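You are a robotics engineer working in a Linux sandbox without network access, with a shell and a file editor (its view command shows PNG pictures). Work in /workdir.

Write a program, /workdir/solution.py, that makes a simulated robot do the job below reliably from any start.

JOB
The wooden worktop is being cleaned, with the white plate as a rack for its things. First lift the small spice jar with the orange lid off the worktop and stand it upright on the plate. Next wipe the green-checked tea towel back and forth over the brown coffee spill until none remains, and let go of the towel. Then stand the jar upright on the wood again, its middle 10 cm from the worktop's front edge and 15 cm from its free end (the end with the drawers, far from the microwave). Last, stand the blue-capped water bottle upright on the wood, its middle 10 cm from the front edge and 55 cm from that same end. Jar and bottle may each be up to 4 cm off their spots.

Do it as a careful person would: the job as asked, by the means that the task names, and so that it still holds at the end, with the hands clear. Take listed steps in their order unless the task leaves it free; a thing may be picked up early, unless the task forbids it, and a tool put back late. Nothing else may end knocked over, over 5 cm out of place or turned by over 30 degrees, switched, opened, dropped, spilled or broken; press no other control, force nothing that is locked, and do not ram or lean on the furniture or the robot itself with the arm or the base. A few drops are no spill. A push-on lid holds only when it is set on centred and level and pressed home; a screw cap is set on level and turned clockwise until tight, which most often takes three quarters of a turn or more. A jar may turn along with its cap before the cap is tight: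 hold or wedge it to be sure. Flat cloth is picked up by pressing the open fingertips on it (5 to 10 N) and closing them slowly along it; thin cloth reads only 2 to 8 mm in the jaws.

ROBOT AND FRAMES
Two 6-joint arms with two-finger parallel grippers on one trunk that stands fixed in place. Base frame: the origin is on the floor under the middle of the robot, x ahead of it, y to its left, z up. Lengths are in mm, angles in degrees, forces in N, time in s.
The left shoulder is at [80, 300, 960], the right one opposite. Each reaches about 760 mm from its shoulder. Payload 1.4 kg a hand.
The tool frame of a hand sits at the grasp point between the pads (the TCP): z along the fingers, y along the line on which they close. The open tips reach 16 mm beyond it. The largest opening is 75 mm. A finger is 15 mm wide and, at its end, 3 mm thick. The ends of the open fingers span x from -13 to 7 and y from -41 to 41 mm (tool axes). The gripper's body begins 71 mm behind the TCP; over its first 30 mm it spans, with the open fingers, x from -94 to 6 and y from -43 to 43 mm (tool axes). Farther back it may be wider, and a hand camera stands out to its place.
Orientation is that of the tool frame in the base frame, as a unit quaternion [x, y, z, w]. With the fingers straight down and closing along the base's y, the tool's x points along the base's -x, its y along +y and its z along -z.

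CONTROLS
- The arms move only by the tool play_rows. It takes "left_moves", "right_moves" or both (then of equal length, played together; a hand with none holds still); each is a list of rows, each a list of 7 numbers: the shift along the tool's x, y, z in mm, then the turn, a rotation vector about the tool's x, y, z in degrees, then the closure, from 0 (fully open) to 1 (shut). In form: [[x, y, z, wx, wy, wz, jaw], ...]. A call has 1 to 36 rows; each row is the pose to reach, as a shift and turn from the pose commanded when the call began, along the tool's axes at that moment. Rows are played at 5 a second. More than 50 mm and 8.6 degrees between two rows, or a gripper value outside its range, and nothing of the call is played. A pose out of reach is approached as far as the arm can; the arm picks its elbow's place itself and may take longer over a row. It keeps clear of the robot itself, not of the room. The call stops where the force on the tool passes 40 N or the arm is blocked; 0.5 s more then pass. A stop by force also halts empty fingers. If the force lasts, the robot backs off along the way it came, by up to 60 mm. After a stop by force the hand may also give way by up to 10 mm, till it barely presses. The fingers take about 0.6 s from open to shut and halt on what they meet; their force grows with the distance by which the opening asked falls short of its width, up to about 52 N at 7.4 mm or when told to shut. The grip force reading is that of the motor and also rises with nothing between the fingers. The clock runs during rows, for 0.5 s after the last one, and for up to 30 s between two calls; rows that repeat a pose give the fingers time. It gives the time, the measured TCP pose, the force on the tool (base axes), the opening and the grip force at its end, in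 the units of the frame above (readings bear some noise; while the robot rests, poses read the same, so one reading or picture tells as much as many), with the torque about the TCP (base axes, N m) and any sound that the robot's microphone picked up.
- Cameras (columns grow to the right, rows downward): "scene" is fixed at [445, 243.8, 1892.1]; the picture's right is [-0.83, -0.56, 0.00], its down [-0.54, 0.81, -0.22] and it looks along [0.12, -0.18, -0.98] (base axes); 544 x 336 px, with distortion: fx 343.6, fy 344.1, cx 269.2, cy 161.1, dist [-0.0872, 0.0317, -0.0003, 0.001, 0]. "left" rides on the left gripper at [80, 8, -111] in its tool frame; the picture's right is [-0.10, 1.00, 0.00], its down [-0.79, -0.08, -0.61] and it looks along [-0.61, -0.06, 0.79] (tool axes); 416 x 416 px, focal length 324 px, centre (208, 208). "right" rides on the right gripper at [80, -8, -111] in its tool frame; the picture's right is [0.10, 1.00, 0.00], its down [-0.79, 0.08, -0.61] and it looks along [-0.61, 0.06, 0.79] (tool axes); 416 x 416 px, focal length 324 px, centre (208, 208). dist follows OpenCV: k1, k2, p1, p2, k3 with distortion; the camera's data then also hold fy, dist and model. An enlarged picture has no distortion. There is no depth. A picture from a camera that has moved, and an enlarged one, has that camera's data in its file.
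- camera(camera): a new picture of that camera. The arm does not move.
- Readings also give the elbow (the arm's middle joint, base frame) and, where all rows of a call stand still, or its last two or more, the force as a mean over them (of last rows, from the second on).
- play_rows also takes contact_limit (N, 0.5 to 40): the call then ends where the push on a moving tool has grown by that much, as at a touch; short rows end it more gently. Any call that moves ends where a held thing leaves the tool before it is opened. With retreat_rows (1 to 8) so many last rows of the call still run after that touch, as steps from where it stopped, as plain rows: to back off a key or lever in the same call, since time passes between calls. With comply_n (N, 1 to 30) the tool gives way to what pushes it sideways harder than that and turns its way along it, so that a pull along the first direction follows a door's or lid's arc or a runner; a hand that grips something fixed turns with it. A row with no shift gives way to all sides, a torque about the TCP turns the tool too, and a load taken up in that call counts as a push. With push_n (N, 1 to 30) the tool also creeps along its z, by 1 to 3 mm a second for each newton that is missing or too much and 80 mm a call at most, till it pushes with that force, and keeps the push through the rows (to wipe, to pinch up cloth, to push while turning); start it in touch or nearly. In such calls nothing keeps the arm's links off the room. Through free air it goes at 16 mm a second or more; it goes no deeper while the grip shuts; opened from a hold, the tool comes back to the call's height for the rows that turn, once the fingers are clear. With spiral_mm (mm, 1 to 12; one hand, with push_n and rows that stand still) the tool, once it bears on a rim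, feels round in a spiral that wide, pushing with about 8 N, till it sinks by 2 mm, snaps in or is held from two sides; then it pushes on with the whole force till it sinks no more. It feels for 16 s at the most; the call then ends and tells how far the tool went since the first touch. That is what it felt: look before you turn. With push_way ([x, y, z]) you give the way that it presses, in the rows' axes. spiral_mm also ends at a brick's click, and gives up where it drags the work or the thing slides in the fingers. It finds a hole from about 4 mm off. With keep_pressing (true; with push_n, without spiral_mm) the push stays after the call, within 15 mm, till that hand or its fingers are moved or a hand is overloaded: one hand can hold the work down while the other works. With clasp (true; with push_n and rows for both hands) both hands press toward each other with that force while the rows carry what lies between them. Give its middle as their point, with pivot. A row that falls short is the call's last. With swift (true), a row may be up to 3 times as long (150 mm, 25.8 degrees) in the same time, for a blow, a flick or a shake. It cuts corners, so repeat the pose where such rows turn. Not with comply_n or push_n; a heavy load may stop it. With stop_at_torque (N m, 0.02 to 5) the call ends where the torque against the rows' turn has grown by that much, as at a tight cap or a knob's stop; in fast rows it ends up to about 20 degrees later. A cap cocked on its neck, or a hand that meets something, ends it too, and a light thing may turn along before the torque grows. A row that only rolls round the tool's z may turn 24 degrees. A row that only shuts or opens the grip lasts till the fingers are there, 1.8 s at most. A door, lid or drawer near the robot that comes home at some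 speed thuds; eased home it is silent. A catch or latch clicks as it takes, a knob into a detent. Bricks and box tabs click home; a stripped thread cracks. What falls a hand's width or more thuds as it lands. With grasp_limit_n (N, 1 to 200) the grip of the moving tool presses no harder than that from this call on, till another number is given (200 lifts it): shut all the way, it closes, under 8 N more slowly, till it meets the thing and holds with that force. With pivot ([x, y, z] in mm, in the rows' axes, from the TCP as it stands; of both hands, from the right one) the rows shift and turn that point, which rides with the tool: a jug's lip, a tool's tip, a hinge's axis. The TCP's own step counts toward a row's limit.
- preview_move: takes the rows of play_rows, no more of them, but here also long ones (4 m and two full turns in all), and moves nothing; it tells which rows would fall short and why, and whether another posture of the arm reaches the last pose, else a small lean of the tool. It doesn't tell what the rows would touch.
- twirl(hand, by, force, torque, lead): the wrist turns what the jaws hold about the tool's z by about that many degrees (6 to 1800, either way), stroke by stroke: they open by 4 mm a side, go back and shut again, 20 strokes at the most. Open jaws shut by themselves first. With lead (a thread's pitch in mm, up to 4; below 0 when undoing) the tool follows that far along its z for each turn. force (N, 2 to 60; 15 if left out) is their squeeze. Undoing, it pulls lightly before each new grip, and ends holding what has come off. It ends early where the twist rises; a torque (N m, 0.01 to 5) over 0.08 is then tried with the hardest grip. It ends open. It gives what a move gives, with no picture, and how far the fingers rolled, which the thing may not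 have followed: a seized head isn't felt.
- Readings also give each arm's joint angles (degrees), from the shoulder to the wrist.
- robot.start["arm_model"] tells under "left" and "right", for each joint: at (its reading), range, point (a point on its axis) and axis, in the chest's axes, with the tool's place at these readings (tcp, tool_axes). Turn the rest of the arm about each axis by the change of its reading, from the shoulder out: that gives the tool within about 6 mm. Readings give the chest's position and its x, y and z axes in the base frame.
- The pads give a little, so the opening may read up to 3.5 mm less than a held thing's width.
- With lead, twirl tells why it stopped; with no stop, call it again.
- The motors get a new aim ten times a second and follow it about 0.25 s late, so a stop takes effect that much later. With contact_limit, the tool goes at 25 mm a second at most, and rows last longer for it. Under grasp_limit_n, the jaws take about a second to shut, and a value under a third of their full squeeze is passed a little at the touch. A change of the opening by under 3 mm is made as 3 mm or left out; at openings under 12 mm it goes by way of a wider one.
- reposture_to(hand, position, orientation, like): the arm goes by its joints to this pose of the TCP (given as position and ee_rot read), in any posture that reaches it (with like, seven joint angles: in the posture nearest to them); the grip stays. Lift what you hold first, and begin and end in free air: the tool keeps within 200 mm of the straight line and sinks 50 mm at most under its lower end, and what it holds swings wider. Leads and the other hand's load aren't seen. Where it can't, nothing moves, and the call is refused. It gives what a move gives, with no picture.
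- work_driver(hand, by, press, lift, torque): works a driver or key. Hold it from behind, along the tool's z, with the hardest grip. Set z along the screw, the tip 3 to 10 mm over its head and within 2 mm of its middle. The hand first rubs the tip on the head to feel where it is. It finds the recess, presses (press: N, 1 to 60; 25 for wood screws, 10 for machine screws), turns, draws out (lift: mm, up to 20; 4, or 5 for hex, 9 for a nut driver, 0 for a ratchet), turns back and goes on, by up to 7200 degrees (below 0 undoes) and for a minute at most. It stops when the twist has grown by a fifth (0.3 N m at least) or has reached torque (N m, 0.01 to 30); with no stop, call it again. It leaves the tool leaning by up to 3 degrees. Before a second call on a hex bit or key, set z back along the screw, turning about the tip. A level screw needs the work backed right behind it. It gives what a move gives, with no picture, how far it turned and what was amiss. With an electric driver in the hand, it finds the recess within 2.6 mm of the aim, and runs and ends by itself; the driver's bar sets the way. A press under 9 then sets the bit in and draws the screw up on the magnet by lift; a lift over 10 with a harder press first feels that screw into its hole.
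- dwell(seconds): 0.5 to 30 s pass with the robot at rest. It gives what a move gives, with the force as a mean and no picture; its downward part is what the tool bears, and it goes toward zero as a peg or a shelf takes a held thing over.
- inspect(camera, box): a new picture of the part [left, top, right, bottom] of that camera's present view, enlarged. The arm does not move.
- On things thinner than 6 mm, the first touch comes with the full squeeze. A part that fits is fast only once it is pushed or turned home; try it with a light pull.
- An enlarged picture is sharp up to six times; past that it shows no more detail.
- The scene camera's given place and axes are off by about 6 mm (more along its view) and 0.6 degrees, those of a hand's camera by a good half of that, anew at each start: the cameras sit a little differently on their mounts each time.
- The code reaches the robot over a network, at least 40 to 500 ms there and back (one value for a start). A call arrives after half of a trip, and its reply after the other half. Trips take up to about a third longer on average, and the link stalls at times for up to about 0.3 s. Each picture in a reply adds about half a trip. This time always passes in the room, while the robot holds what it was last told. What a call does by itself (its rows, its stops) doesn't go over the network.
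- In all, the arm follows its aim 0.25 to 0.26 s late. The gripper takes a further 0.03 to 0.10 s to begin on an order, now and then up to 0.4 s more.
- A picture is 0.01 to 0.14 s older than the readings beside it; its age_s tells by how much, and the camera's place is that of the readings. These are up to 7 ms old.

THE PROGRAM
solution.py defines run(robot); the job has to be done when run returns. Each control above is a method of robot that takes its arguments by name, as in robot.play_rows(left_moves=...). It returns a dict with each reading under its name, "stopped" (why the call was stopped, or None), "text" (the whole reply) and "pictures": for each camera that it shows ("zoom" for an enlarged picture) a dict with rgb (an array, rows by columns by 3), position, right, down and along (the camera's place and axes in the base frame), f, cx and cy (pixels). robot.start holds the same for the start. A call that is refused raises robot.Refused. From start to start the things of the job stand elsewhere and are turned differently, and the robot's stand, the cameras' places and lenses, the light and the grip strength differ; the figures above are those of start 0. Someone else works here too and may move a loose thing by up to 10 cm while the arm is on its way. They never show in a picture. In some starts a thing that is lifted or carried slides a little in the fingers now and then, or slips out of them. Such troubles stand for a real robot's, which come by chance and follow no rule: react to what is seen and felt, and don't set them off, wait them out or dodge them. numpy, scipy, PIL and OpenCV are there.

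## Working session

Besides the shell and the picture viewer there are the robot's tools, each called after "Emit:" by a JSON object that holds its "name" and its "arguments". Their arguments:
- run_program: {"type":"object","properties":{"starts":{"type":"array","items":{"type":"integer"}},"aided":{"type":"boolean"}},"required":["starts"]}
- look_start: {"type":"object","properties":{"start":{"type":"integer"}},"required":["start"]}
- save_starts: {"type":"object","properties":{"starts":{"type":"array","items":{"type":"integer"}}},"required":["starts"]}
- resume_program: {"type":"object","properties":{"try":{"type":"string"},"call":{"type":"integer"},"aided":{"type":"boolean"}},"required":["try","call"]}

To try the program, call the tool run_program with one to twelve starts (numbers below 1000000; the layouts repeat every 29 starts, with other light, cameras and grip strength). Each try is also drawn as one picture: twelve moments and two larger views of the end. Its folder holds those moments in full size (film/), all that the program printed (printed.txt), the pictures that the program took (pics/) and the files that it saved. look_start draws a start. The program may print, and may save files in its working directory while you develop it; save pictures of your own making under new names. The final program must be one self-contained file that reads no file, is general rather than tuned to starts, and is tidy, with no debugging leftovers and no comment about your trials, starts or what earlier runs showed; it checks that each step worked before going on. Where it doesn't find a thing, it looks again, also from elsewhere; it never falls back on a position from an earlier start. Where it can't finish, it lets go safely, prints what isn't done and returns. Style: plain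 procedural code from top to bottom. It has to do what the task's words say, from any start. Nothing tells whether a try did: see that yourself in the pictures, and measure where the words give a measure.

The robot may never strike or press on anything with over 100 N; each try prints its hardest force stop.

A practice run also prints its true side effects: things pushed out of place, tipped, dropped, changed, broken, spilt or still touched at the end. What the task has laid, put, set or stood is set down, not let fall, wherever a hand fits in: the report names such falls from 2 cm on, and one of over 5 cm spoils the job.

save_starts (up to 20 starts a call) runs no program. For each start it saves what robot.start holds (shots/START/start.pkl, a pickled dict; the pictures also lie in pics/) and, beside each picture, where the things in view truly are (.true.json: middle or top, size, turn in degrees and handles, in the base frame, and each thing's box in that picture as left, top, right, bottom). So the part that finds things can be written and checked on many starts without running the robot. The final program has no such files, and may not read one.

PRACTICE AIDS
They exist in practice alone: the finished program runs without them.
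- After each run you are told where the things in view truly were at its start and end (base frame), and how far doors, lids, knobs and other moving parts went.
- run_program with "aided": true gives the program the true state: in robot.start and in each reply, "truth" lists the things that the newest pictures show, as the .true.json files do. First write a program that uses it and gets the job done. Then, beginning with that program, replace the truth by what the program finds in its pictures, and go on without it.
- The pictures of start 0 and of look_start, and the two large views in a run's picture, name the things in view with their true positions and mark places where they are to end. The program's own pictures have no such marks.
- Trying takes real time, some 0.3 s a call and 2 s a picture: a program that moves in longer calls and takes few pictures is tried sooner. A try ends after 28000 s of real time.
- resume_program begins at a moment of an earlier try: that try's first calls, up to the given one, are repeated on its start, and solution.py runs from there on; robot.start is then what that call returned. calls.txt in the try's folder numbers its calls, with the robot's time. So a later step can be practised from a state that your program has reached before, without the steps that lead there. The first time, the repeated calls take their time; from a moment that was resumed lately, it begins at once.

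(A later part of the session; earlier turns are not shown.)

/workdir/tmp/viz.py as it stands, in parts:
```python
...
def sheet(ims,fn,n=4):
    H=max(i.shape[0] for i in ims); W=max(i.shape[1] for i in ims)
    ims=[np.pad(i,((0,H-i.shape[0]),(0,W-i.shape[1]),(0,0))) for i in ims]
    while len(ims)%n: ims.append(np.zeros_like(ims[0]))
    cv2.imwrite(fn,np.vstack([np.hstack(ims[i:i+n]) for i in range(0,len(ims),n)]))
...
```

Emit:
{"name": "run_program", "arguments": {"starts": [145,146,147,119,120,123,124,126,127,128,129,131]}}

```text
start 145: the program ran to its end; ended at 312 s after 209 calls; force stops 0; side effects: none; picture: runs/026_start145/film.png
truly, at the start (base frame, mm): spice jar middle [583.0, 183.0, 960.0], turned 92.0 degrees; side plate middle [762.0, 110.0, 920.0], turned 0.0 degrees; tea towel middle [710.0, -284.0, 913.0], its own corners [[569.0, -386.0, 911.0], [575.0, -384.0, 913.0], [575.0, -384.0, 915.0], [571.0, -377.0, 917.0]], 26% lying open; counter worktop top [838.0, -370.0, 910.0], turned -90.0 degrees; water bottle middle [787.0, 90.0, 1023.0], turned 0.0 degrees; lid middle [583.0, 183.0, 1004.0], turned 92.0 degrees; top counter drawer middle [774.0, 128.0, 778.0], slid to 0.0 (shut 0.0, open 475.0); left counter cupboard door middle [577.0, -454.0, 510.0], turned to 0.0 degrees (shut 0.0, open 94.0)
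truly, at the end (base frame, mm): spice jar middle [632.0, 332.0, 960.0], turned 121.0 degrees; side plate middle [762.0, 110.0, 920.0], turned 0.0 degrees; tea towel middle [706.0, -333.0, 919.0], its own corners [[678.0, -493.0, 911.0], [683.0, -489.0, 913.0], [678.0, -491.0, 915.0], [670.0, -488.0, 917.0]], 19% lying open; counter worktop top [838.0, -370.0, 910.0], turned -90.0 degrees; water bottle middle [629.0, -73.0, 1016.0], turned -17.0 degrees; lid middle [632.0, 332.0, 1004.0], turned 121.0 degrees; lid middle [629.0, -73.0, 1120.0], turned -17.0 degrees
truly, parts that move: top counter drawer slides from 0 (shut) to 475 (open) mm: 0 at the start, 0 to 0 on the way, 0 at the end; left counter cupboard door turns from 0 (shut) to 94 (open) degrees: 0 at the start, 0 to 0 on the way, 0 at the end; second counter drawer slides from 0 (shut) to 475 (open) mm: 0 at the start, 0 to 0 on the way, 0 at the end; microwave door turns from 0 (shut) to 100 (open) degrees: 0 at the start, 0 to 0 on the way, 0 at the end
front/end [535.9 482.5] [637.2 335.8] [636.2 -70.9] [771.2 115.6]

start 146: the program ran to its end; ended at 271 s after 201 calls; force stops 0; side effects: none; picture: runs/026_start146/film.png
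truly, at the start (base frame, mm): spice jar middle [597.0, 257.0, 960.0], turned 115.0 degrees; side plate middle [687.0, 110.0, 920.0], turned 0.0 degrees; tea towel middle [710.0, -284.0, 913.0], its own corners [[569.0, -386.0, 911.0], [575.0, -384.0, 913.0], [575.0, -384.0, 915.0], [571.0, -377.0, 917.0]], 26% lying open; counter worktop top [838.0, -370.0, 910.0], turned -90.0 degrees; water bottle middle [712.0, 90.0, 1023.0], turned 0.0 degrees; lid middle [597.0, 257.0, 1004.0], turned 115.0 degrees; top counter drawer middle [774.0, 128.0, 778.0], slid to 0.0 (shut 0.0, open 475.0); left counter cupboard door middle [577.0, -454.0, 510.0], turned to 0.0 degrees (shut 0.0, open 94.0); lid middle [712.0, 90.0, 1126.0], turned 0.0 degrees
truly, at the end (base frame, mm): spice jar middle [632.0, 328.0, 960.0], turned 123.0 degrees; side plate middle [687.0, 110.0, 920.0], turned 0.0 degrees; tea towel middle [719.0, -404.0, 919.0], its own corners [[678.0, -564.0, 911.0], [692.0, -557.0, 914.0], [685.0, -561.0, 914.0], [683.0, -555.0, 916.0]], 19% lying open; counter worktop top [838.0, -370.0, 910.0], turned -90.0 degrees; water bottle middle [628.0, -74.0, 1016.0], turned -16.0 degrees; lid middle [632.0, 328.0, 1004.0], turned 123.0 degrees; lid middle [628.0, -74.0, 1120.0], turned -16.0 degrees
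truly, parts that move: top counter drawer slides from 0 (shut) to 475 (open) mm: 0 at the start, 0 to 0 on the way, 0 at the end; left counter cupboard door turns from 0 (shut) to 94 (open) degrees: 0 at the start, 0 to 0 on the way, 0 at the end; second counter drawer slides from 0 (shut) to 475 (open) mm: 0 at the start, 0 to 0 on the way, 0 at the end; microwave door turns from 0 (shut) to 100 (open) degrees: 0 at the start, 0 to 0 on the way, 0 at the end
front/end [535.2 478.1] [638.8 330.6] [635.  -70.6] [695.9 111.5]

start 147: the program ran to its end; ended at 397 s after 207 calls; force stops 0; side effects: none; picture: runs/026_start147/film.png
truly, at the start (base frame, mm): spice jar middle [605.0, 254.0, 960.0], turned 102.0 degrees; side plate middle [754.0, 160.0, 920.0], turned 0.0 degrees; tea towel middle [660.0, -234.0, 913.0], its own corners [[519.0, -336.0, 911.0], [525.0, -334.0, 913.0], [525.0, -334.0, 915.0], [521.0, -327.0, 917.0]], 26% lying open; counter worktop top [788.0, -320.0, 910.0], turned -90.0 degrees; water bottle middle [779.0, 140.0, 1023.0], turned 0.0 degrees; lid middle [605.0, 254.0, 1004.0], turned 102.0 degrees; top counter drawer middle [724.0, 178.0, 778.0], slid to 0.0 (shut 0.0, open 475.0); left counter cupboard door middle [527.0, -404.0, 510.0], turned to 0.0 degrees (shut 0.0, open 94.0); second counter drawer middle [724.0, 178.0, 634.0], slid to 0.0 (shut 0.0, open 475.0)
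truly, at the end (base frame, mm): spice jar middle [581.0, 378.0, 960.0], turned 115.0 degrees; side plate middle [754.0, 160.0, 920.0], turned 0.0 degrees; tea towel middle [658.0, -290.0, 918.0], its own corners [[651.0, -453.0, 911.0], [645.0, -447.0, 913.0], [643.0, -452.0, 915.0], [640.0, -449.0, 917.0]], 21% lying open; counter worktop top [788.0, -320.0, 910.0], turned -90.0 degrees; water bottle middle [578.0, -25.0, 1016.0], turned -19.0 degrees; lid middle [581.0, 378.0, 1004.0], turned 115.0 degrees; lid middle [578.0, -25.0, 1120.0], turned -19.0 degrees
truly, parts that move: top counter drawer slides from 0 (shut) to 475 (open) mm: 0 at the start, 0 to 0 on the way, 0 at the end; left counter cupboard door turns from 0 (shut) to 94 (open) degrees: 0 at the start, 0 to 0 on the way, 0 at the end; second counter drawer slides from 0 (shut) to 475 (open) mm: 0 at the start, 0 to 0 on the way, 0 at the end; microwave door turns from 0 (shut) to 100 (open) degrees: 0 at the start, 0 to 0 on the way, 0 at the end
front/end [483.7 528.2] [588.7 378.6] [583.3 -22.7] [761.7 161.5]

start 119: the program ran to its end; ended at 412 s after 233 calls; force stops 0; side effects: none; picture: runs/026_start119/film.png
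truly, at the start (base frame, mm): spice jar middle [553.0, 180.0, 960.0], turned -97.0 degrees; side plate middle [690.0, 110.0, 920.0], turned 0.0 degrees; tea towel middle [660.0, -284.0, 913.0], its own corners [[519.0, -386.0, 911.0], [525.0, -384.0, 913.0], [525.0, -384.0, 915.0], [521.0, -377.0, 917.0]], 26% lying open; counter worktop top [788.0, -370.0, 910.0], turned -90.0 degrees; water bottle middle [715.0, 90.0, 1023.0], turned 0.0 degrees; lid middle [553.0, 180.0, 1004.0], turned -97.0 degrees; top counter drawer middle [724.0, 128.0, 778.0], slid to 0.0 (shut 0.0, open 475.0); left counter cupboard door middle [527.0, -454.0, 510.0], turned to 0.0 degrees (shut 0.0, open 94.0); second counter drawer middle [724.0, 128.0, 634.0], slid to 0.0 (shut 0.0, open 475.0)
truly, at the end (base frame, mm): spice jar middle [582.0, 329.0, 960.0], turned -76.0 degrees; side plate middle [690.0, 110.0, 920.0], turned 0.0 degrees; tea towel middle [685.0, -337.0, 916.0], its own corners [[627.0, -486.0, 911.0], [630.0, -483.0, 913.0], [629.0, -491.0, 914.0], [620.0, -487.0, 916.0]], 22% lying open; counter worktop top [788.0, -370.0, 910.0], turned -90.0 degrees; water bottle middle [577.0, -73.0, 1016.0], turned -19.0 degrees; lid middle [582.0, 329.0, 1004.0], turned -76.0 degrees; lid middle [577.0, -73.0, 1120.0], turned -19.0 degrees
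truly, parts that move: top counter drawer slides from 0 (shut) to 475 (open) mm: 0 at the start, 0 to 0 on the way, 0 at the end; left counter cupboard door turns from 0 (shut) to 94 (open) degrees: 0 at the start, 0 to 0 on the way, 0 at the end; second counter drawer slides from 0 (shut) to 475 (open) mm: 0 at the start, 0 to 0 on the way, 0 at the end; microwave door turns from 0 (shut) to 100 (open) degrees: 0 at the start, 0 to 0 on the way, 0 at the end
slide 58.9 jar 41
front/end [484.6 479.8] [587.2 330.4] [582.1 -70.7] [698.6 109.9]

start 120: the program ran to its end; ended at 317 s after 232 calls; force stops 0; side effects: none; picture: runs/026_start120/film.png
truly, at the start (base frame, mm): spice jar middle [563.0, 208.0, 960.0], turned -38.0 degrees; side plate middle [718.0, 110.0, 920.0], turned 0.0 degrees; tea towel middle [710.0, -284.0, 913.0], its own corners [[569.0, -386.0, 911.0], [575.0, -384.0, 913.0], [575.0, -384.0, 915.0], [571.0, -377.0, 917.0]], 26% lying open; counter worktop top [838.0, -370.0, 910.0], turned -90.0 degrees; water bottle middle [743.0, 90.0, 1023.0], turned 0.0 degrees; lid middle [563.0, 208.0, 1004.0], turned -38.0 degrees; top counter drawer middle [774.0, 128.0, 778.0], slid to 0.0 (shut 0.0, open 475.0); left counter cupboard door middle [577.0, -454.0, 510.0], turned to 0.0 degrees (shut 0.0, open 94.0)
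truly, at the end (base frame, mm): spice jar middle [626.0, 328.0, 960.0], turned -13.0 degrees; side plate middle [718.0, 110.0, 920.0], turned 0.0 degrees; tea towel middle [707.0, -335.0, 919.0], its own corners [[673.0, -494.0, 911.0], [676.0, -489.0, 913.0], [675.0, -491.0, 915.0], [665.0, -487.0, 917.0]], 19% lying open; counter worktop top [838.0, -370.0, 910.0], turned -90.0 degrees; water bottle middle [626.0, -69.0, 1016.0], turned -17.0 degrees; lid middle [626.0, 328.0, 1004.0], turned -13.0 degrees; lid middle [626.0, -69.0, 1120.0], turned -17.0 degrees
truly, parts that move: top counter drawer slides from 0 (shut) to 475 (open) mm: 0 at the start, 0 to 0 on the way, 0 at the end; left counter cupboard door turns from 0 (shut) to 94 (open) degrees: 0 at the start, 0 to 0 on the way, 0 at the end; second counter drawer slides from 0 (shut) to 475 (open) mm: 0 at the start, 0 to 0 on the way, 0 at the end; microwave door turns from 0 (shut) to 100 (open) degrees: 0 at the start, 0 to 0 on the way, 0 at the end
!! 253.6 bottle stopped in row 9 (left hand): the held thing left the tool; the comman
jump 259.4 scene bottle [769.2  83.5] [746.2  89.7]
front/end [532.6 477.8] [632.4 330. ] [630.  -67.6] [725.1 112.4]

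start 123: the program ran to its end; ended at 351 s after 256 calls; force stops 0; side effects: none; picture: runs/026_start123/film.png
truly, at the start (base frame, mm): spice jar middle [552.0, 214.0, 960.0], turned -98.0 degrees; side plate middle [722.0, 110.0, 920.0], turned 0.0 degrees; tea towel middle [710.0, -284.0, 913.0], its own corners [[569.0, -386.0, 911.0], [575.0, -384.0, 913.0], [575.0, -384.0, 915.0], [571.0, -377.0, 917.0]], 26% lying open; counter worktop top [838.0, -370.0, 910.0], turned -90.0 degrees; water bottle middle [747.0, 90.0, 1023.0], turned 0.0 degrees; lid middle [552.0, 214.0, 1004.0], turned -98.0 degrees; top counter drawer middle [774.0, 128.0, 778.0], slid to 0.0 (shut 0.0, open 475.0); left counter cupboard door middle [577.0, -454.0, 510.0], turned to 0.0 degrees (shut 0.0, open 94.0)
truly, at the end (base frame, mm): spice jar middle [627.0, 325.0, 960.0], turned -73.0 degrees; side plate middle [722.0, 110.0, 920.0], turned 0.0 degrees; tea towel middle [712.0, -340.0, 918.0], its own corners [[678.0, -501.0, 911.0], [682.0, -496.0, 913.0], [677.0, -497.0, 915.0], [667.0, -494.0, 917.0]], 20% lying open; counter worktop top [838.0, -370.0, 910.0], turned -90.0 degrees; water bottle middle [619.0, -71.0, 1016.0], turned -18.0 degrees; lid middle [627.0, 325.0, 1004.0], turned -73.0 degrees; lid middle [619.0, -71.0, 1120.0], turned -18.0 degrees
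truly, parts that move: top counter drawer slides from 0 (shut) to 475 (open) mm: 0 at the start, 0 to 0 on the way, 0 at the end; left counter cupboard door turns from 0 (shut) to 94 (open) degrees: 0 at the start, 0 to 0 on the way, 0 at the end; second counter drawer slides from 0 (shut) to 475 (open) mm: 0 at the start, 0 to 0 on the way, 0 at the end; microwave door turns from 0 (shut) to 100 (open) degrees: 0 at the start, 0 to 0 on the way, 0 at the end; microwave turntable turns from 0 (shut) to 90 (open) degrees: -0 at the start, -0 to -0 on the way, -0 at the end
slide 41.5 jar 43
slide 69.4 jar 38
slide 315.8 bottle 6
front/end [532.5 478.6] [634.6 329. ] [626.3 -69.5] [732.1 111.7]

start 124: the program ran to its end; ended at 362 s after 223 calls; force stops 0; side effects: none; picture: runs/026_start124/film.png
truly, at the start (base frame, mm): spice jar middle [611.0, 223.0, 960.0], turned 85.0 degrees; side plate middle [747.0, 110.0, 920.0], turned 0.0 degrees; tea towel middle [710.0, -284.0, 913.0], its own corners [[569.0, -386.0, 911.0], [575.0, -384.0, 913.0], [575.0, -384.0, 915.0], [571.0, -377.0, 917.0]], 26% lying open; counter worktop top [838.0, -370.0, 910.0], turned -90.0 degrees; water bottle middle [772.0, 90.0, 1023.0], turned 0.0 degrees; lid middle [611.0, 223.0, 1004.0], turned 85.0 degrees; top counter drawer middle [774.0, 128.0, 778.0], slid to 0.0 (shut 0.0, open 475.0); left counter cupboard door middle [577.0, -454.0, 510.0], turned to 0.0 degrees (shut 0.0, open 94.0)
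truly, at the end (base frame, mm): spice jar middle [639.0, 325.0, 960.0], turned 95.0 degrees; side plate middle [747.0, 110.0, 920.0], turned 0.0 degrees; tea towel middle [725.0, -341.0, 917.0], its own corners [[646.0, -485.0, 911.0], [651.0, -482.0, 913.0], [646.0, -482.0, 915.0], [639.0, -476.0, 917.0]], 20% lying open; counter worktop top [838.0, -370.0, 910.0], turned -90.0 degrees; water bottle middle [634.0, -77.0, 1016.0], turned -17.0 degrees; lid middle [639.0, 325.0, 1004.0], turned 95.0 degrees; lid middle [634.0, -77.0, 1120.0], turned -17.0 degrees
truly, parts that move: top counter drawer slides from 0 (shut) to 475 (open) mm: 0 at the start, 0 to 0 on the way, 0 at the end; left counter cupboard door turns from 0 (shut) to 94 (open) degrees: 0 at the start, 0 to 0 on the way, 0 at the end; microwave door turns from 0 (shut) to 100 (open) degrees: 0 at the start, 0 to 0 on the way, 0 at the end; second counter drawer slides from 0 (shut) to 475 (open) mm: 0 at the start, 0 to 0 on the way, 0 at the end
!! 94.5 None stopped in row 9 (right hand): the held thing left the tool; the comma
!! 206.2 None 0]]
front/end [536.9 476.7] [645.1 327.3] [640.6 -72.2] [755.4 113.6]

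start 126: the program ran to its end; ended at 340 s after 202 calls; force stops 0; side effects: none; picture: runs/026_start126/film.png
truly, at the start (base frame, mm): spice jar middle [551.0, 191.0, 960.0], turned -138.0 degrees; side plate middle [722.0, 60.0, 920.0], turned 0.0 degrees; tea towel middle [660.0, -334.0, 913.0], its own corners [[519.0, -436.0, 911.0], [525.0, -434.0, 913.0], [525.0, -434.0, 915.0], [521.0, -427.0, 917.0]], 26% lying open; counter worktop top [788.0, -420.0, 910.0], turned -90.0 degrees; water bottle middle [747.0, 40.0, 1023.0], turned 0.0 degrees; lid middle [551.0, 191.0, 1004.0], turned -138.0 degrees; top counter drawer middle [724.0, 78.0, 778.0], slid to 0.0 (shut 0.0, open 475.0); left counter cupboard door middle [527.0, -504.0, 510.0], turned to 0.0 degrees (shut 0.0, open 94.0)
truly, at the end (base frame, mm): spice jar middle [580.0, 277.0, 960.0], turned -128.0 degrees; side plate middle [722.0, 60.0, 920.0], turned 0.0 degrees; tea towel middle [661.0, -380.0, 918.0], its own corners [[650.0, -542.0, 911.0], [651.0, -535.0, 913.0], [653.0, -536.0, 915.0], [644.0, -535.0, 917.0]], 19% lying open; counter worktop top [788.0, -420.0, 910.0], turned -90.0 degrees; water bottle middle [582.0, -127.0, 1016.0], turned -20.0 degrees; lid middle [580.0, 277.0, 1004.0], turned -128.0 degrees; lid middle [582.0, -127.0, 1120.0], turned -20.0 degrees
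truly, parts that move: top counter drawer slides from 0 (shut) to 475 (open) mm: 0 at the start, 0 to 0 on the way, 0 at the end; left counter cupboard door turns from 0 (shut) to 94 (open) degrees: 0 at the start, 0 to 0 on the way, 0 at the end; microwave door turns from 0 (shut) to 100 (open) degrees: 0 at the start, 0 to 0 on the way, 0 at the end; second counter drawer slides from 0 (shut) to 475 (open) mm: 0 at the start, 0 to 0 on the way, 0 at the end
front/end [485.1 427.2] [586. 279.] [ 587.8 -126.9] [729.6  61.1]

start 127: the program ran to its end; ended at 360 s after 226 calls; force stops 0; side effects: none; picture: runs/026_start127/film.png
truly, at the start (base frame, mm): spice jar middle [578.0, 259.0, 960.0], turned -125.0 degrees; side plate middle [651.0, 110.0, 920.0], turned 0.0 degrees; tea towel middle [660.0, -284.0, 913.0], its own corners [[519.0, -386.0, 911.0], [525.0, -384.0, 913.0], [525.0, -384.0, 915.0], [521.0, -377.0, 917.0]], 26% lying open; counter worktop top [788.0, -370.0, 910.0], turned -90.0 degrees; water bottle middle [676.0, 90.0, 1023.0], turned 0.0 degrees; lid middle [578.0, 259.0, 1004.0], turned -125.0 degrees; top counter drawer middle [724.0, 128.0, 778.0], slid to 0.0 (shut 0.0, open 475.0); left counter cupboard door middle [527.0, -454.0, 510.0], turned to 0.0 degrees (shut 0.0, open 94.0); lid middle [676.0, 90.0, 1126.0], turned 0.0 degrees; second counter drawer middle [724.0, 128.0, 634.0], slid to 0.0 (shut 0.0, open 475.0)
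truly, at the end (base frame, mm): spice jar middle [582.0, 327.0, 960.0], turned -118.0 degrees; side plate middle [651.0, 110.0, 920.0], turned 0.0 degrees; tea towel middle [661.0, -338.0, 917.0], its own corners [[664.0, -501.0, 911.0], [654.0, -494.0, 913.0], [650.0, -498.0, 915.0], [640.0, -496.0, 917.0]], 21% lying open; counter worktop top [788.0, -370.0, 910.0], turned -90.0 degrees; water bottle middle [577.0, -77.0, 1016.0], turned -21.0 degrees; lid middle [582.0, 327.0, 1004.0], turned -118.0 degrees; lid middle [577.0, -77.0, 1120.0], turned -21.0 degrees
truly, parts that move: top counter drawer slides from 0 (shut) to 475 (open) mm: 0 at the start, 0 to 0 on the way, 0 at the end; left counter cupboard door turns from 0 (shut) to 94 (open) degrees: 0 at the start, 0 to 0 on the way, 0 at the end; second counter drawer slides from 0 (shut) to 475 (open) mm: 0 at the start, 0 to 0 on the way, 0 at the end; microwave door turns from 0 (shut) to 100 (open) degrees: 0 at the start, 0 to 0 on the way, 0 at the end
!! 286.9 bottle stopped in row 9 (left hand): the held thing left the tool; the comman
jump 293.3 scene bottle [701.6  86. ] [687.7  89.5]
front/end [482.2 476.4] [585.3 328.2] [580.2 -73.1] [656.5 109.9]

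start 128: the program ran to its end; ended at 297 s after 202 calls; force stops 0; side effects: none; picture: runs/026_start128/film.png
truly, at the start (base frame, mm): spice jar middle [606.0, 247.0, 960.0], turned 83.0 degrees; side plate middle [608.0, 110.0, 920.0], turned 0.0 degrees; tea towel middle [710.0, -284.0, 913.0], its own corners [[569.0, -386.0, 911.0], [575.0, -384.0, 913.0], [575.0, -384.0, 915.0], [571.0, -377.0, 917.0]], 26% lying open; counter worktop top [838.0, -370.0, 910.0], turned -90.0 degrees; water bottle middle [633.0, 90.0, 1023.0], turned 0.0 degrees; lid middle [606.0, 247.0, 1004.0], turned 83.0 degrees; lid middle [633.0, 90.0, 1126.0], turned 0.0 degrees; top counter drawer middle [774.0, 128.0, 778.0], slid to 0.0 (shut 0.0, open 475.0); left counter cupboard door middle [577.0, -454.0, 510.0], turned to 0.0 degrees (shut 0.0, open 94.0)
truly, at the end (base frame, mm): spice jar middle [630.0, 325.0, 960.0], turned 87.0 degrees; side plate middle [608.0, 110.0, 920.0], turned 0.0 degrees; tea towel middle [709.0, -339.0, 918.0], its own corners [[665.0, -497.0, 911.0], [669.0, -493.0, 913.0], [668.0, -495.0, 915.0], [658.0, -491.0, 917.0]], 19% lying open; counter worktop top [838.0, -370.0, 910.0], turned -90.0 degrees; water bottle middle [627.0, -76.0, 1016.0], turned -17.0 degrees; lid middle [630.0, 325.0, 1004.0], turned 87.0 degrees; lid middle [627.0, -76.0, 1120.0], turned -17.0 degrees
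truly, parts that move: top counter drawer slides from 0 (shut) to 475 (open) mm: 0 at the start, 0 to 0 on the way, 0 at the end; left counter cupboard door turns from 0 (shut) to 94 (open) degrees: 0 at the start, 0 to 0 on the way, 0 at the end; second counter drawer slides from 0 (shut) to 475 (open) mm: 0 at the start, 0 to 0 on the way, 0 at the end; microwave door turns from 0 (shut) to 100 (open) degrees: 0 at the start, 0 to 0 on the way, 0 at the end
front/end [529.6 475.9] [633.2 326.8] [630.6 -73.8] [613.1 111.3]

start 129: the program ran to its end; ended at 279 s after 208 calls; force stops 0; side effects: none; picture: runs/026_start129/film.png
truly, at the start (base frame, mm): spice jar middle [555.0, 129.0, 960.0], turned 141.0 degrees; side plate middle [712.0, 60.0, 920.0], turned 0.0 degrees; tea towel middle [710.0, -334.0, 913.0], its own corners [[569.0, -436.0, 911.0], [575.0, -434.0, 913.0], [575.0, -434.0, 915.0], [571.0, -427.0, 917.0]], 26% lying open; counter worktop top [838.0, -420.0, 910.0], turned -90.0 degrees; water bottle middle [737.0, 40.0, 1023.0], turned 0.0 degrees; lid middle [555.0, 129.0, 1004.0], turned 141.0 degrees
truly, at the end (base frame, mm): spice jar middle [627.0, 279.0, 960.0], turned 161.0 degrees; side plate middle [712.0, 60.0, 920.0], turned 0.0 degrees; tea towel middle [713.0, -378.0, 919.0], its own corners [[679.0, -537.0, 911.0], [676.0, -532.0, 913.0], [675.0, -535.0, 914.0], [668.0, -529.0, 916.0]], 20% lying open; counter worktop top [838.0, -420.0, 910.0], turned -90.0 degrees; water bottle middle [628.0, -121.0, 1016.0], turned -16.0 degrees; lid middle [627.0, 279.0, 1004.0], turned 161.0 degrees; lid middle [628.0, -121.0, 1120.0], turned -16.0 degrees
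truly, parts that move: top counter drawer slides from 0 (shut) to 475 (open) mm: 0 at the start, 0 to 0 on the way, 0 at the end; second counter drawer slides from 0 (shut) to 475 (open) mm: 0 at the start, 0 to 0 on the way, 0 at the end; left counter cupboard door turns from 0 (shut) to 94 (open) degrees: 0 at the start, 0 to 0 on the way, 0 at the end; microwave door turns from 0 (shut) to 100 (open) degrees: 0 at the start, 0 to 0 on the way, 0 at the end
front/end [533.  429.6] [631.3 280.4] [ 634.1 -117.9] [718.5  61.2]

start 131: the program ran to its end; ended at 368 s after 211 calls; force stops 0; side effects: none; picture: runs/026_start131/film.png
truly, at the start (base frame, mm): spice jar middle [561.0, 309.0, 960.0], turned -42.0 degrees; side plate middle [684.0, 160.0, 920.0], turned 0.0 degrees; tea towel middle [710.0, -234.0, 913.0], its own corners [[569.0, -336.0, 911.0], [575.0, -334.0, 913.0], [575.0, -334.0, 915.0], [571.0, -327.0, 917.0]], 26% lying open; counter worktop top [838.0, -320.0, 910.0], turned -90.0 degrees; water bottle middle [709.0, 140.0, 1023.0], turned 0.0 degrees; lid middle [561.0, 309.0, 1004.0], turned -42.0 degrees; top counter drawer middle [774.0, 178.0, 778.0], slid to 0.0 (shut 0.0, open 475.0); lid middle [709.0, 140.0, 1126.0], turned 0.0 degrees; left counter cupboard door middle [577.0, -404.0, 510.0], turned to 0.0 degrees (shut 0.0, open 94.0)
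truly, at the end (base frame, mm): spice jar middle [632.0, 379.0, 960.0], turned -36.0 degrees; side plate middle [684.0, 160.0, 920.0], turned 0.0 degrees; tea towel middle [714.0, -286.0, 918.0], its own corners [[667.0, -441.0, 911.0], [671.0, -438.0, 913.0], [669.0, -439.0, 915.0], [660.0, -435.0, 917.0]], 19% lying open; counter worktop top [838.0, -320.0, 910.0], turned -90.0 degrees; water bottle middle [627.0, -24.0, 1016.0], turned -16.0 degrees; lid middle [632.0, 379.0, 1004.0], turned -36.0 degrees; lid middle [627.0, -24.0, 1120.0], turned -16.0 degrees
truly, parts that move: top counter drawer slides from 0 (shut) to 475 (open) mm: 0 at the start, 0 to 0 on the way, 0 at the end; left counter cupboard door turns from 0 (shut) to 94 (open) degrees: 0 at the start, 0 to 0 on the way, 0 at the end; second counter drawer slides from 0 (shut) to 475 (open) mm: 0 at the start, 0 to 0 on the way, 0 at the end; microwave door turns from 0 (shut) to 100 (open) degrees: 0 at the start, 0 to 0 on the way, 0 at the end
front/end [535.1 530.2] [638.9 382.5] [633.1 -21.2] [692.4 162.3]
```

```bash
cd /workdir && grep -n -B4 -A4 '!!' runs/026_start124/log.txt | sed 's/left_position.*//' | cut -c1-190; cat > tmp/lastzoom.py <<'EOF'
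import sys,glob,cv2,numpy as np
sys.path.insert(0,'tmp')
from viz import sheet
ims=[]
for d in sorted(sum((glob.glob(f'runs/{r}_*') for r in sys.argv[1:]),[])):
    fs=sorted(glob.glob(d+'/pics/*zoom*.png'))[-2:]
    two=np.vstack([cv2.resize(cv2.imread(f),(200,130)) for f in fs]); cv2.putText(two,d.split('start')[-1],(2,14),0,.5,(0,0,255),1); ims.append(two)
sheet(ims,'tmp/v.png',7)
EOF
python3 tmp/lastzoom.py 025 026
```

```text
83-  82.0 < pinch_point [ 623.9 -229. ]
84-  85.0    mv r True aim [ 613.2 -230.3  961.9] err [ 1.6 -0.2  3.5] [-0.2 -0.1 -0.3] F [2.8, -0.5, 2.5] w 75.1 0.0  
85-  87.1    mv r True aim [ 613.2 -230.3  926.9] err [3.8 1.3 5.6] [ 0.  -1.3 -0.2] F [4.7, 1.1, 3.0] w 75.1 0.0  
86-  89.9    mv r True aim [ 613.2 -230.3  926.9] err [3.8 1.4 1.8] [-0.2 -1.3 -0.3] F [-5.6, -1.6, 8.5] w 75.1 0.0  
87:  94.5    !! time: 94.5 | 
88-  94.5 < take_towel None
89-  94.5 > wipe_lanes arr(1177, 2)
90-  97.4    mv r True aim [ 588.8 -201.3  925.3] err [-0.5  7.7  4.5] [ 0.5 -0.8  1.7] F [3.1, -1.2, 6.1] w 5.7 55.1  
91- 100.0    mv r True aim [589.7 -59.1 925.3] err [ 0.7 -3.3  4. ] [-0.1 -0.4 -0.6] F [-5.0, -4.2, 7.5] w 5.7 54.8  
--
131- 199.0    mv r True aim [ 661.2 -347.4  930.9] err [-1.8 -0.9  3.2] [-0.9 -0.2 -0.3] F [-0.3, -0.6, 0.0] w 5.7 55.2  
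132- 201.3    mv r None aim [ 661.2 -347.4  930.9] err [-4.7  0.8  4. ] [-0.7  0.6  0. ] F [-4.5, 1.0, -0.7] w 74.8 0.0  
133- 203.9    mv r True aim [ 531.6 -337.2 1056.9] err [-3.9  0.2  4. ] [-0.7  0.9  0.6] F [-1.8, -0.5, -1.9] w 74.8 0.0  
134- 203.9 < release_towel None
135: 206.2    !! time: 206.2 | 
136- 206.2    mv r False aim [ 348.  -305.9 1135.1] err [0. 0. 0.] [0. 0. 0.] F [3.7, -1.0, 4.3] w 74.8 0.0  
137- 206.2 > towel_gap [636.9 -73.3]
138- 206.2 < towel_gap 166.70539250593274
139- 206.2 > search jar
```

View /workdir/tmp/v.png

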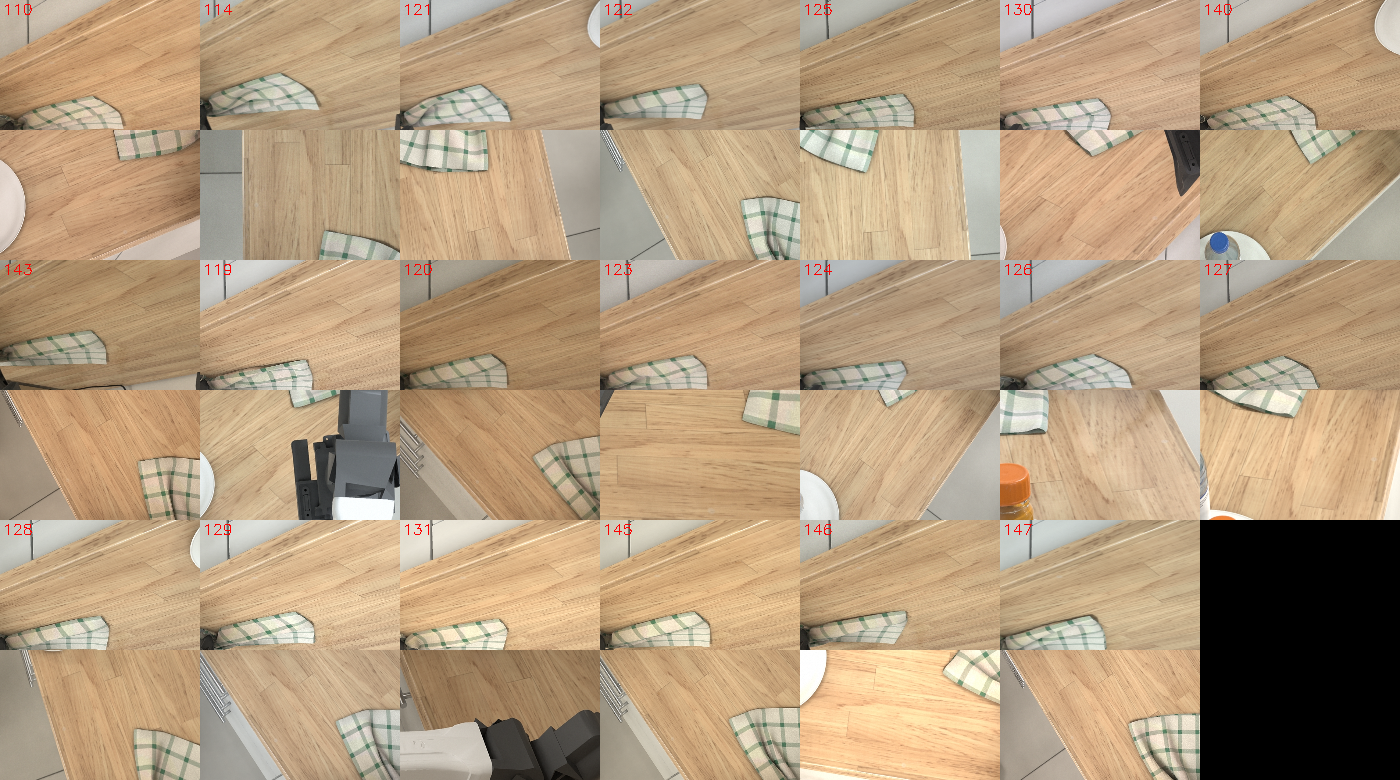

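```bash
cd /workdir && grep -n "20[3-6]\.[0-9]" runs/026_start124/calls.txt | cut -c1-250 | head -5; grep '!! time: 206.2' runs/026_start124/log.txt | cut -c1-420; grep -n "slide 4\|slide 3[0-9]" -A12 runs/026_start119/log.txt | grep -v look | cut -c1-150 | head -24
```

```text
105:105 203.9 s play_rows
106:106 206.2 s play_rows
107:107 206.5 s camera
 206.2    !! time: 206.2 | left_position: [381.6, 31.6, 1176.3] | left_ee_rot: [0.265, 0.901, -0.101, 0.329] | left_force: [0.1, 0.1, -0.7] | left_moment: [-0.03, -0.01, 0.02] | left_gripper_width: 74.5 | left_grip_force: 0.1 | left_joint angles: [41.2, 24.8, 0.0, 30.6, 84.7, 95.0, 6.7] | left_elbow: [158.2, 213.8, 1199.8] | right_position: [351.0, -305.5, 1130.8] | right_ee_rot: [0.007, 0.978, 0.011, 0.206] | right_
49:  58.9    slide 41
50-  58.9 < carry False
51-  58.9 < bring None
52-  58.9 > set_down
53-  61.4    mv l True aim [ 555.6  179.3 1001.3] err [ 1.5 -0.2  6.2] [-0.3 -1.2 -0.1] F [0.7, -0.3, 1.1] w 37.2 28.7  
54-  63.1    mv l True aim [555.6 179.3 996.3] err [ 2.5 -1.1 10.2] [-0.4 -1.6 -0.1] F [0.7, -0.9, 1.6] w 37.2 29.3  
55-  64.9    mv l True aim [ 555.6  179.3 1005.6] err [-0.9 -0.2  1.1] [-0.  -0.1 -0.1] F [-3.4, 1.9, 0.2] w 37.2 29.6  
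56-  66.8    mv l None aim [ 555.6  179.3 1005.6] err [-1.3  0.5  0.4] [ 0.1  0.1 -0.2] F [-1.7, 1.0, -1.3] w 74.9 0.0  
57-  69.8    mv l True aim [ 452.1  204.4 1037.5] err [-2.6  0.9 -4.3] [ 0.3  0.8 -0.2] F [3.0, -0.6, 0.8] w 74.9 0.0  
58-  69.8 < set_down None
59-  69.8 > search jar
```

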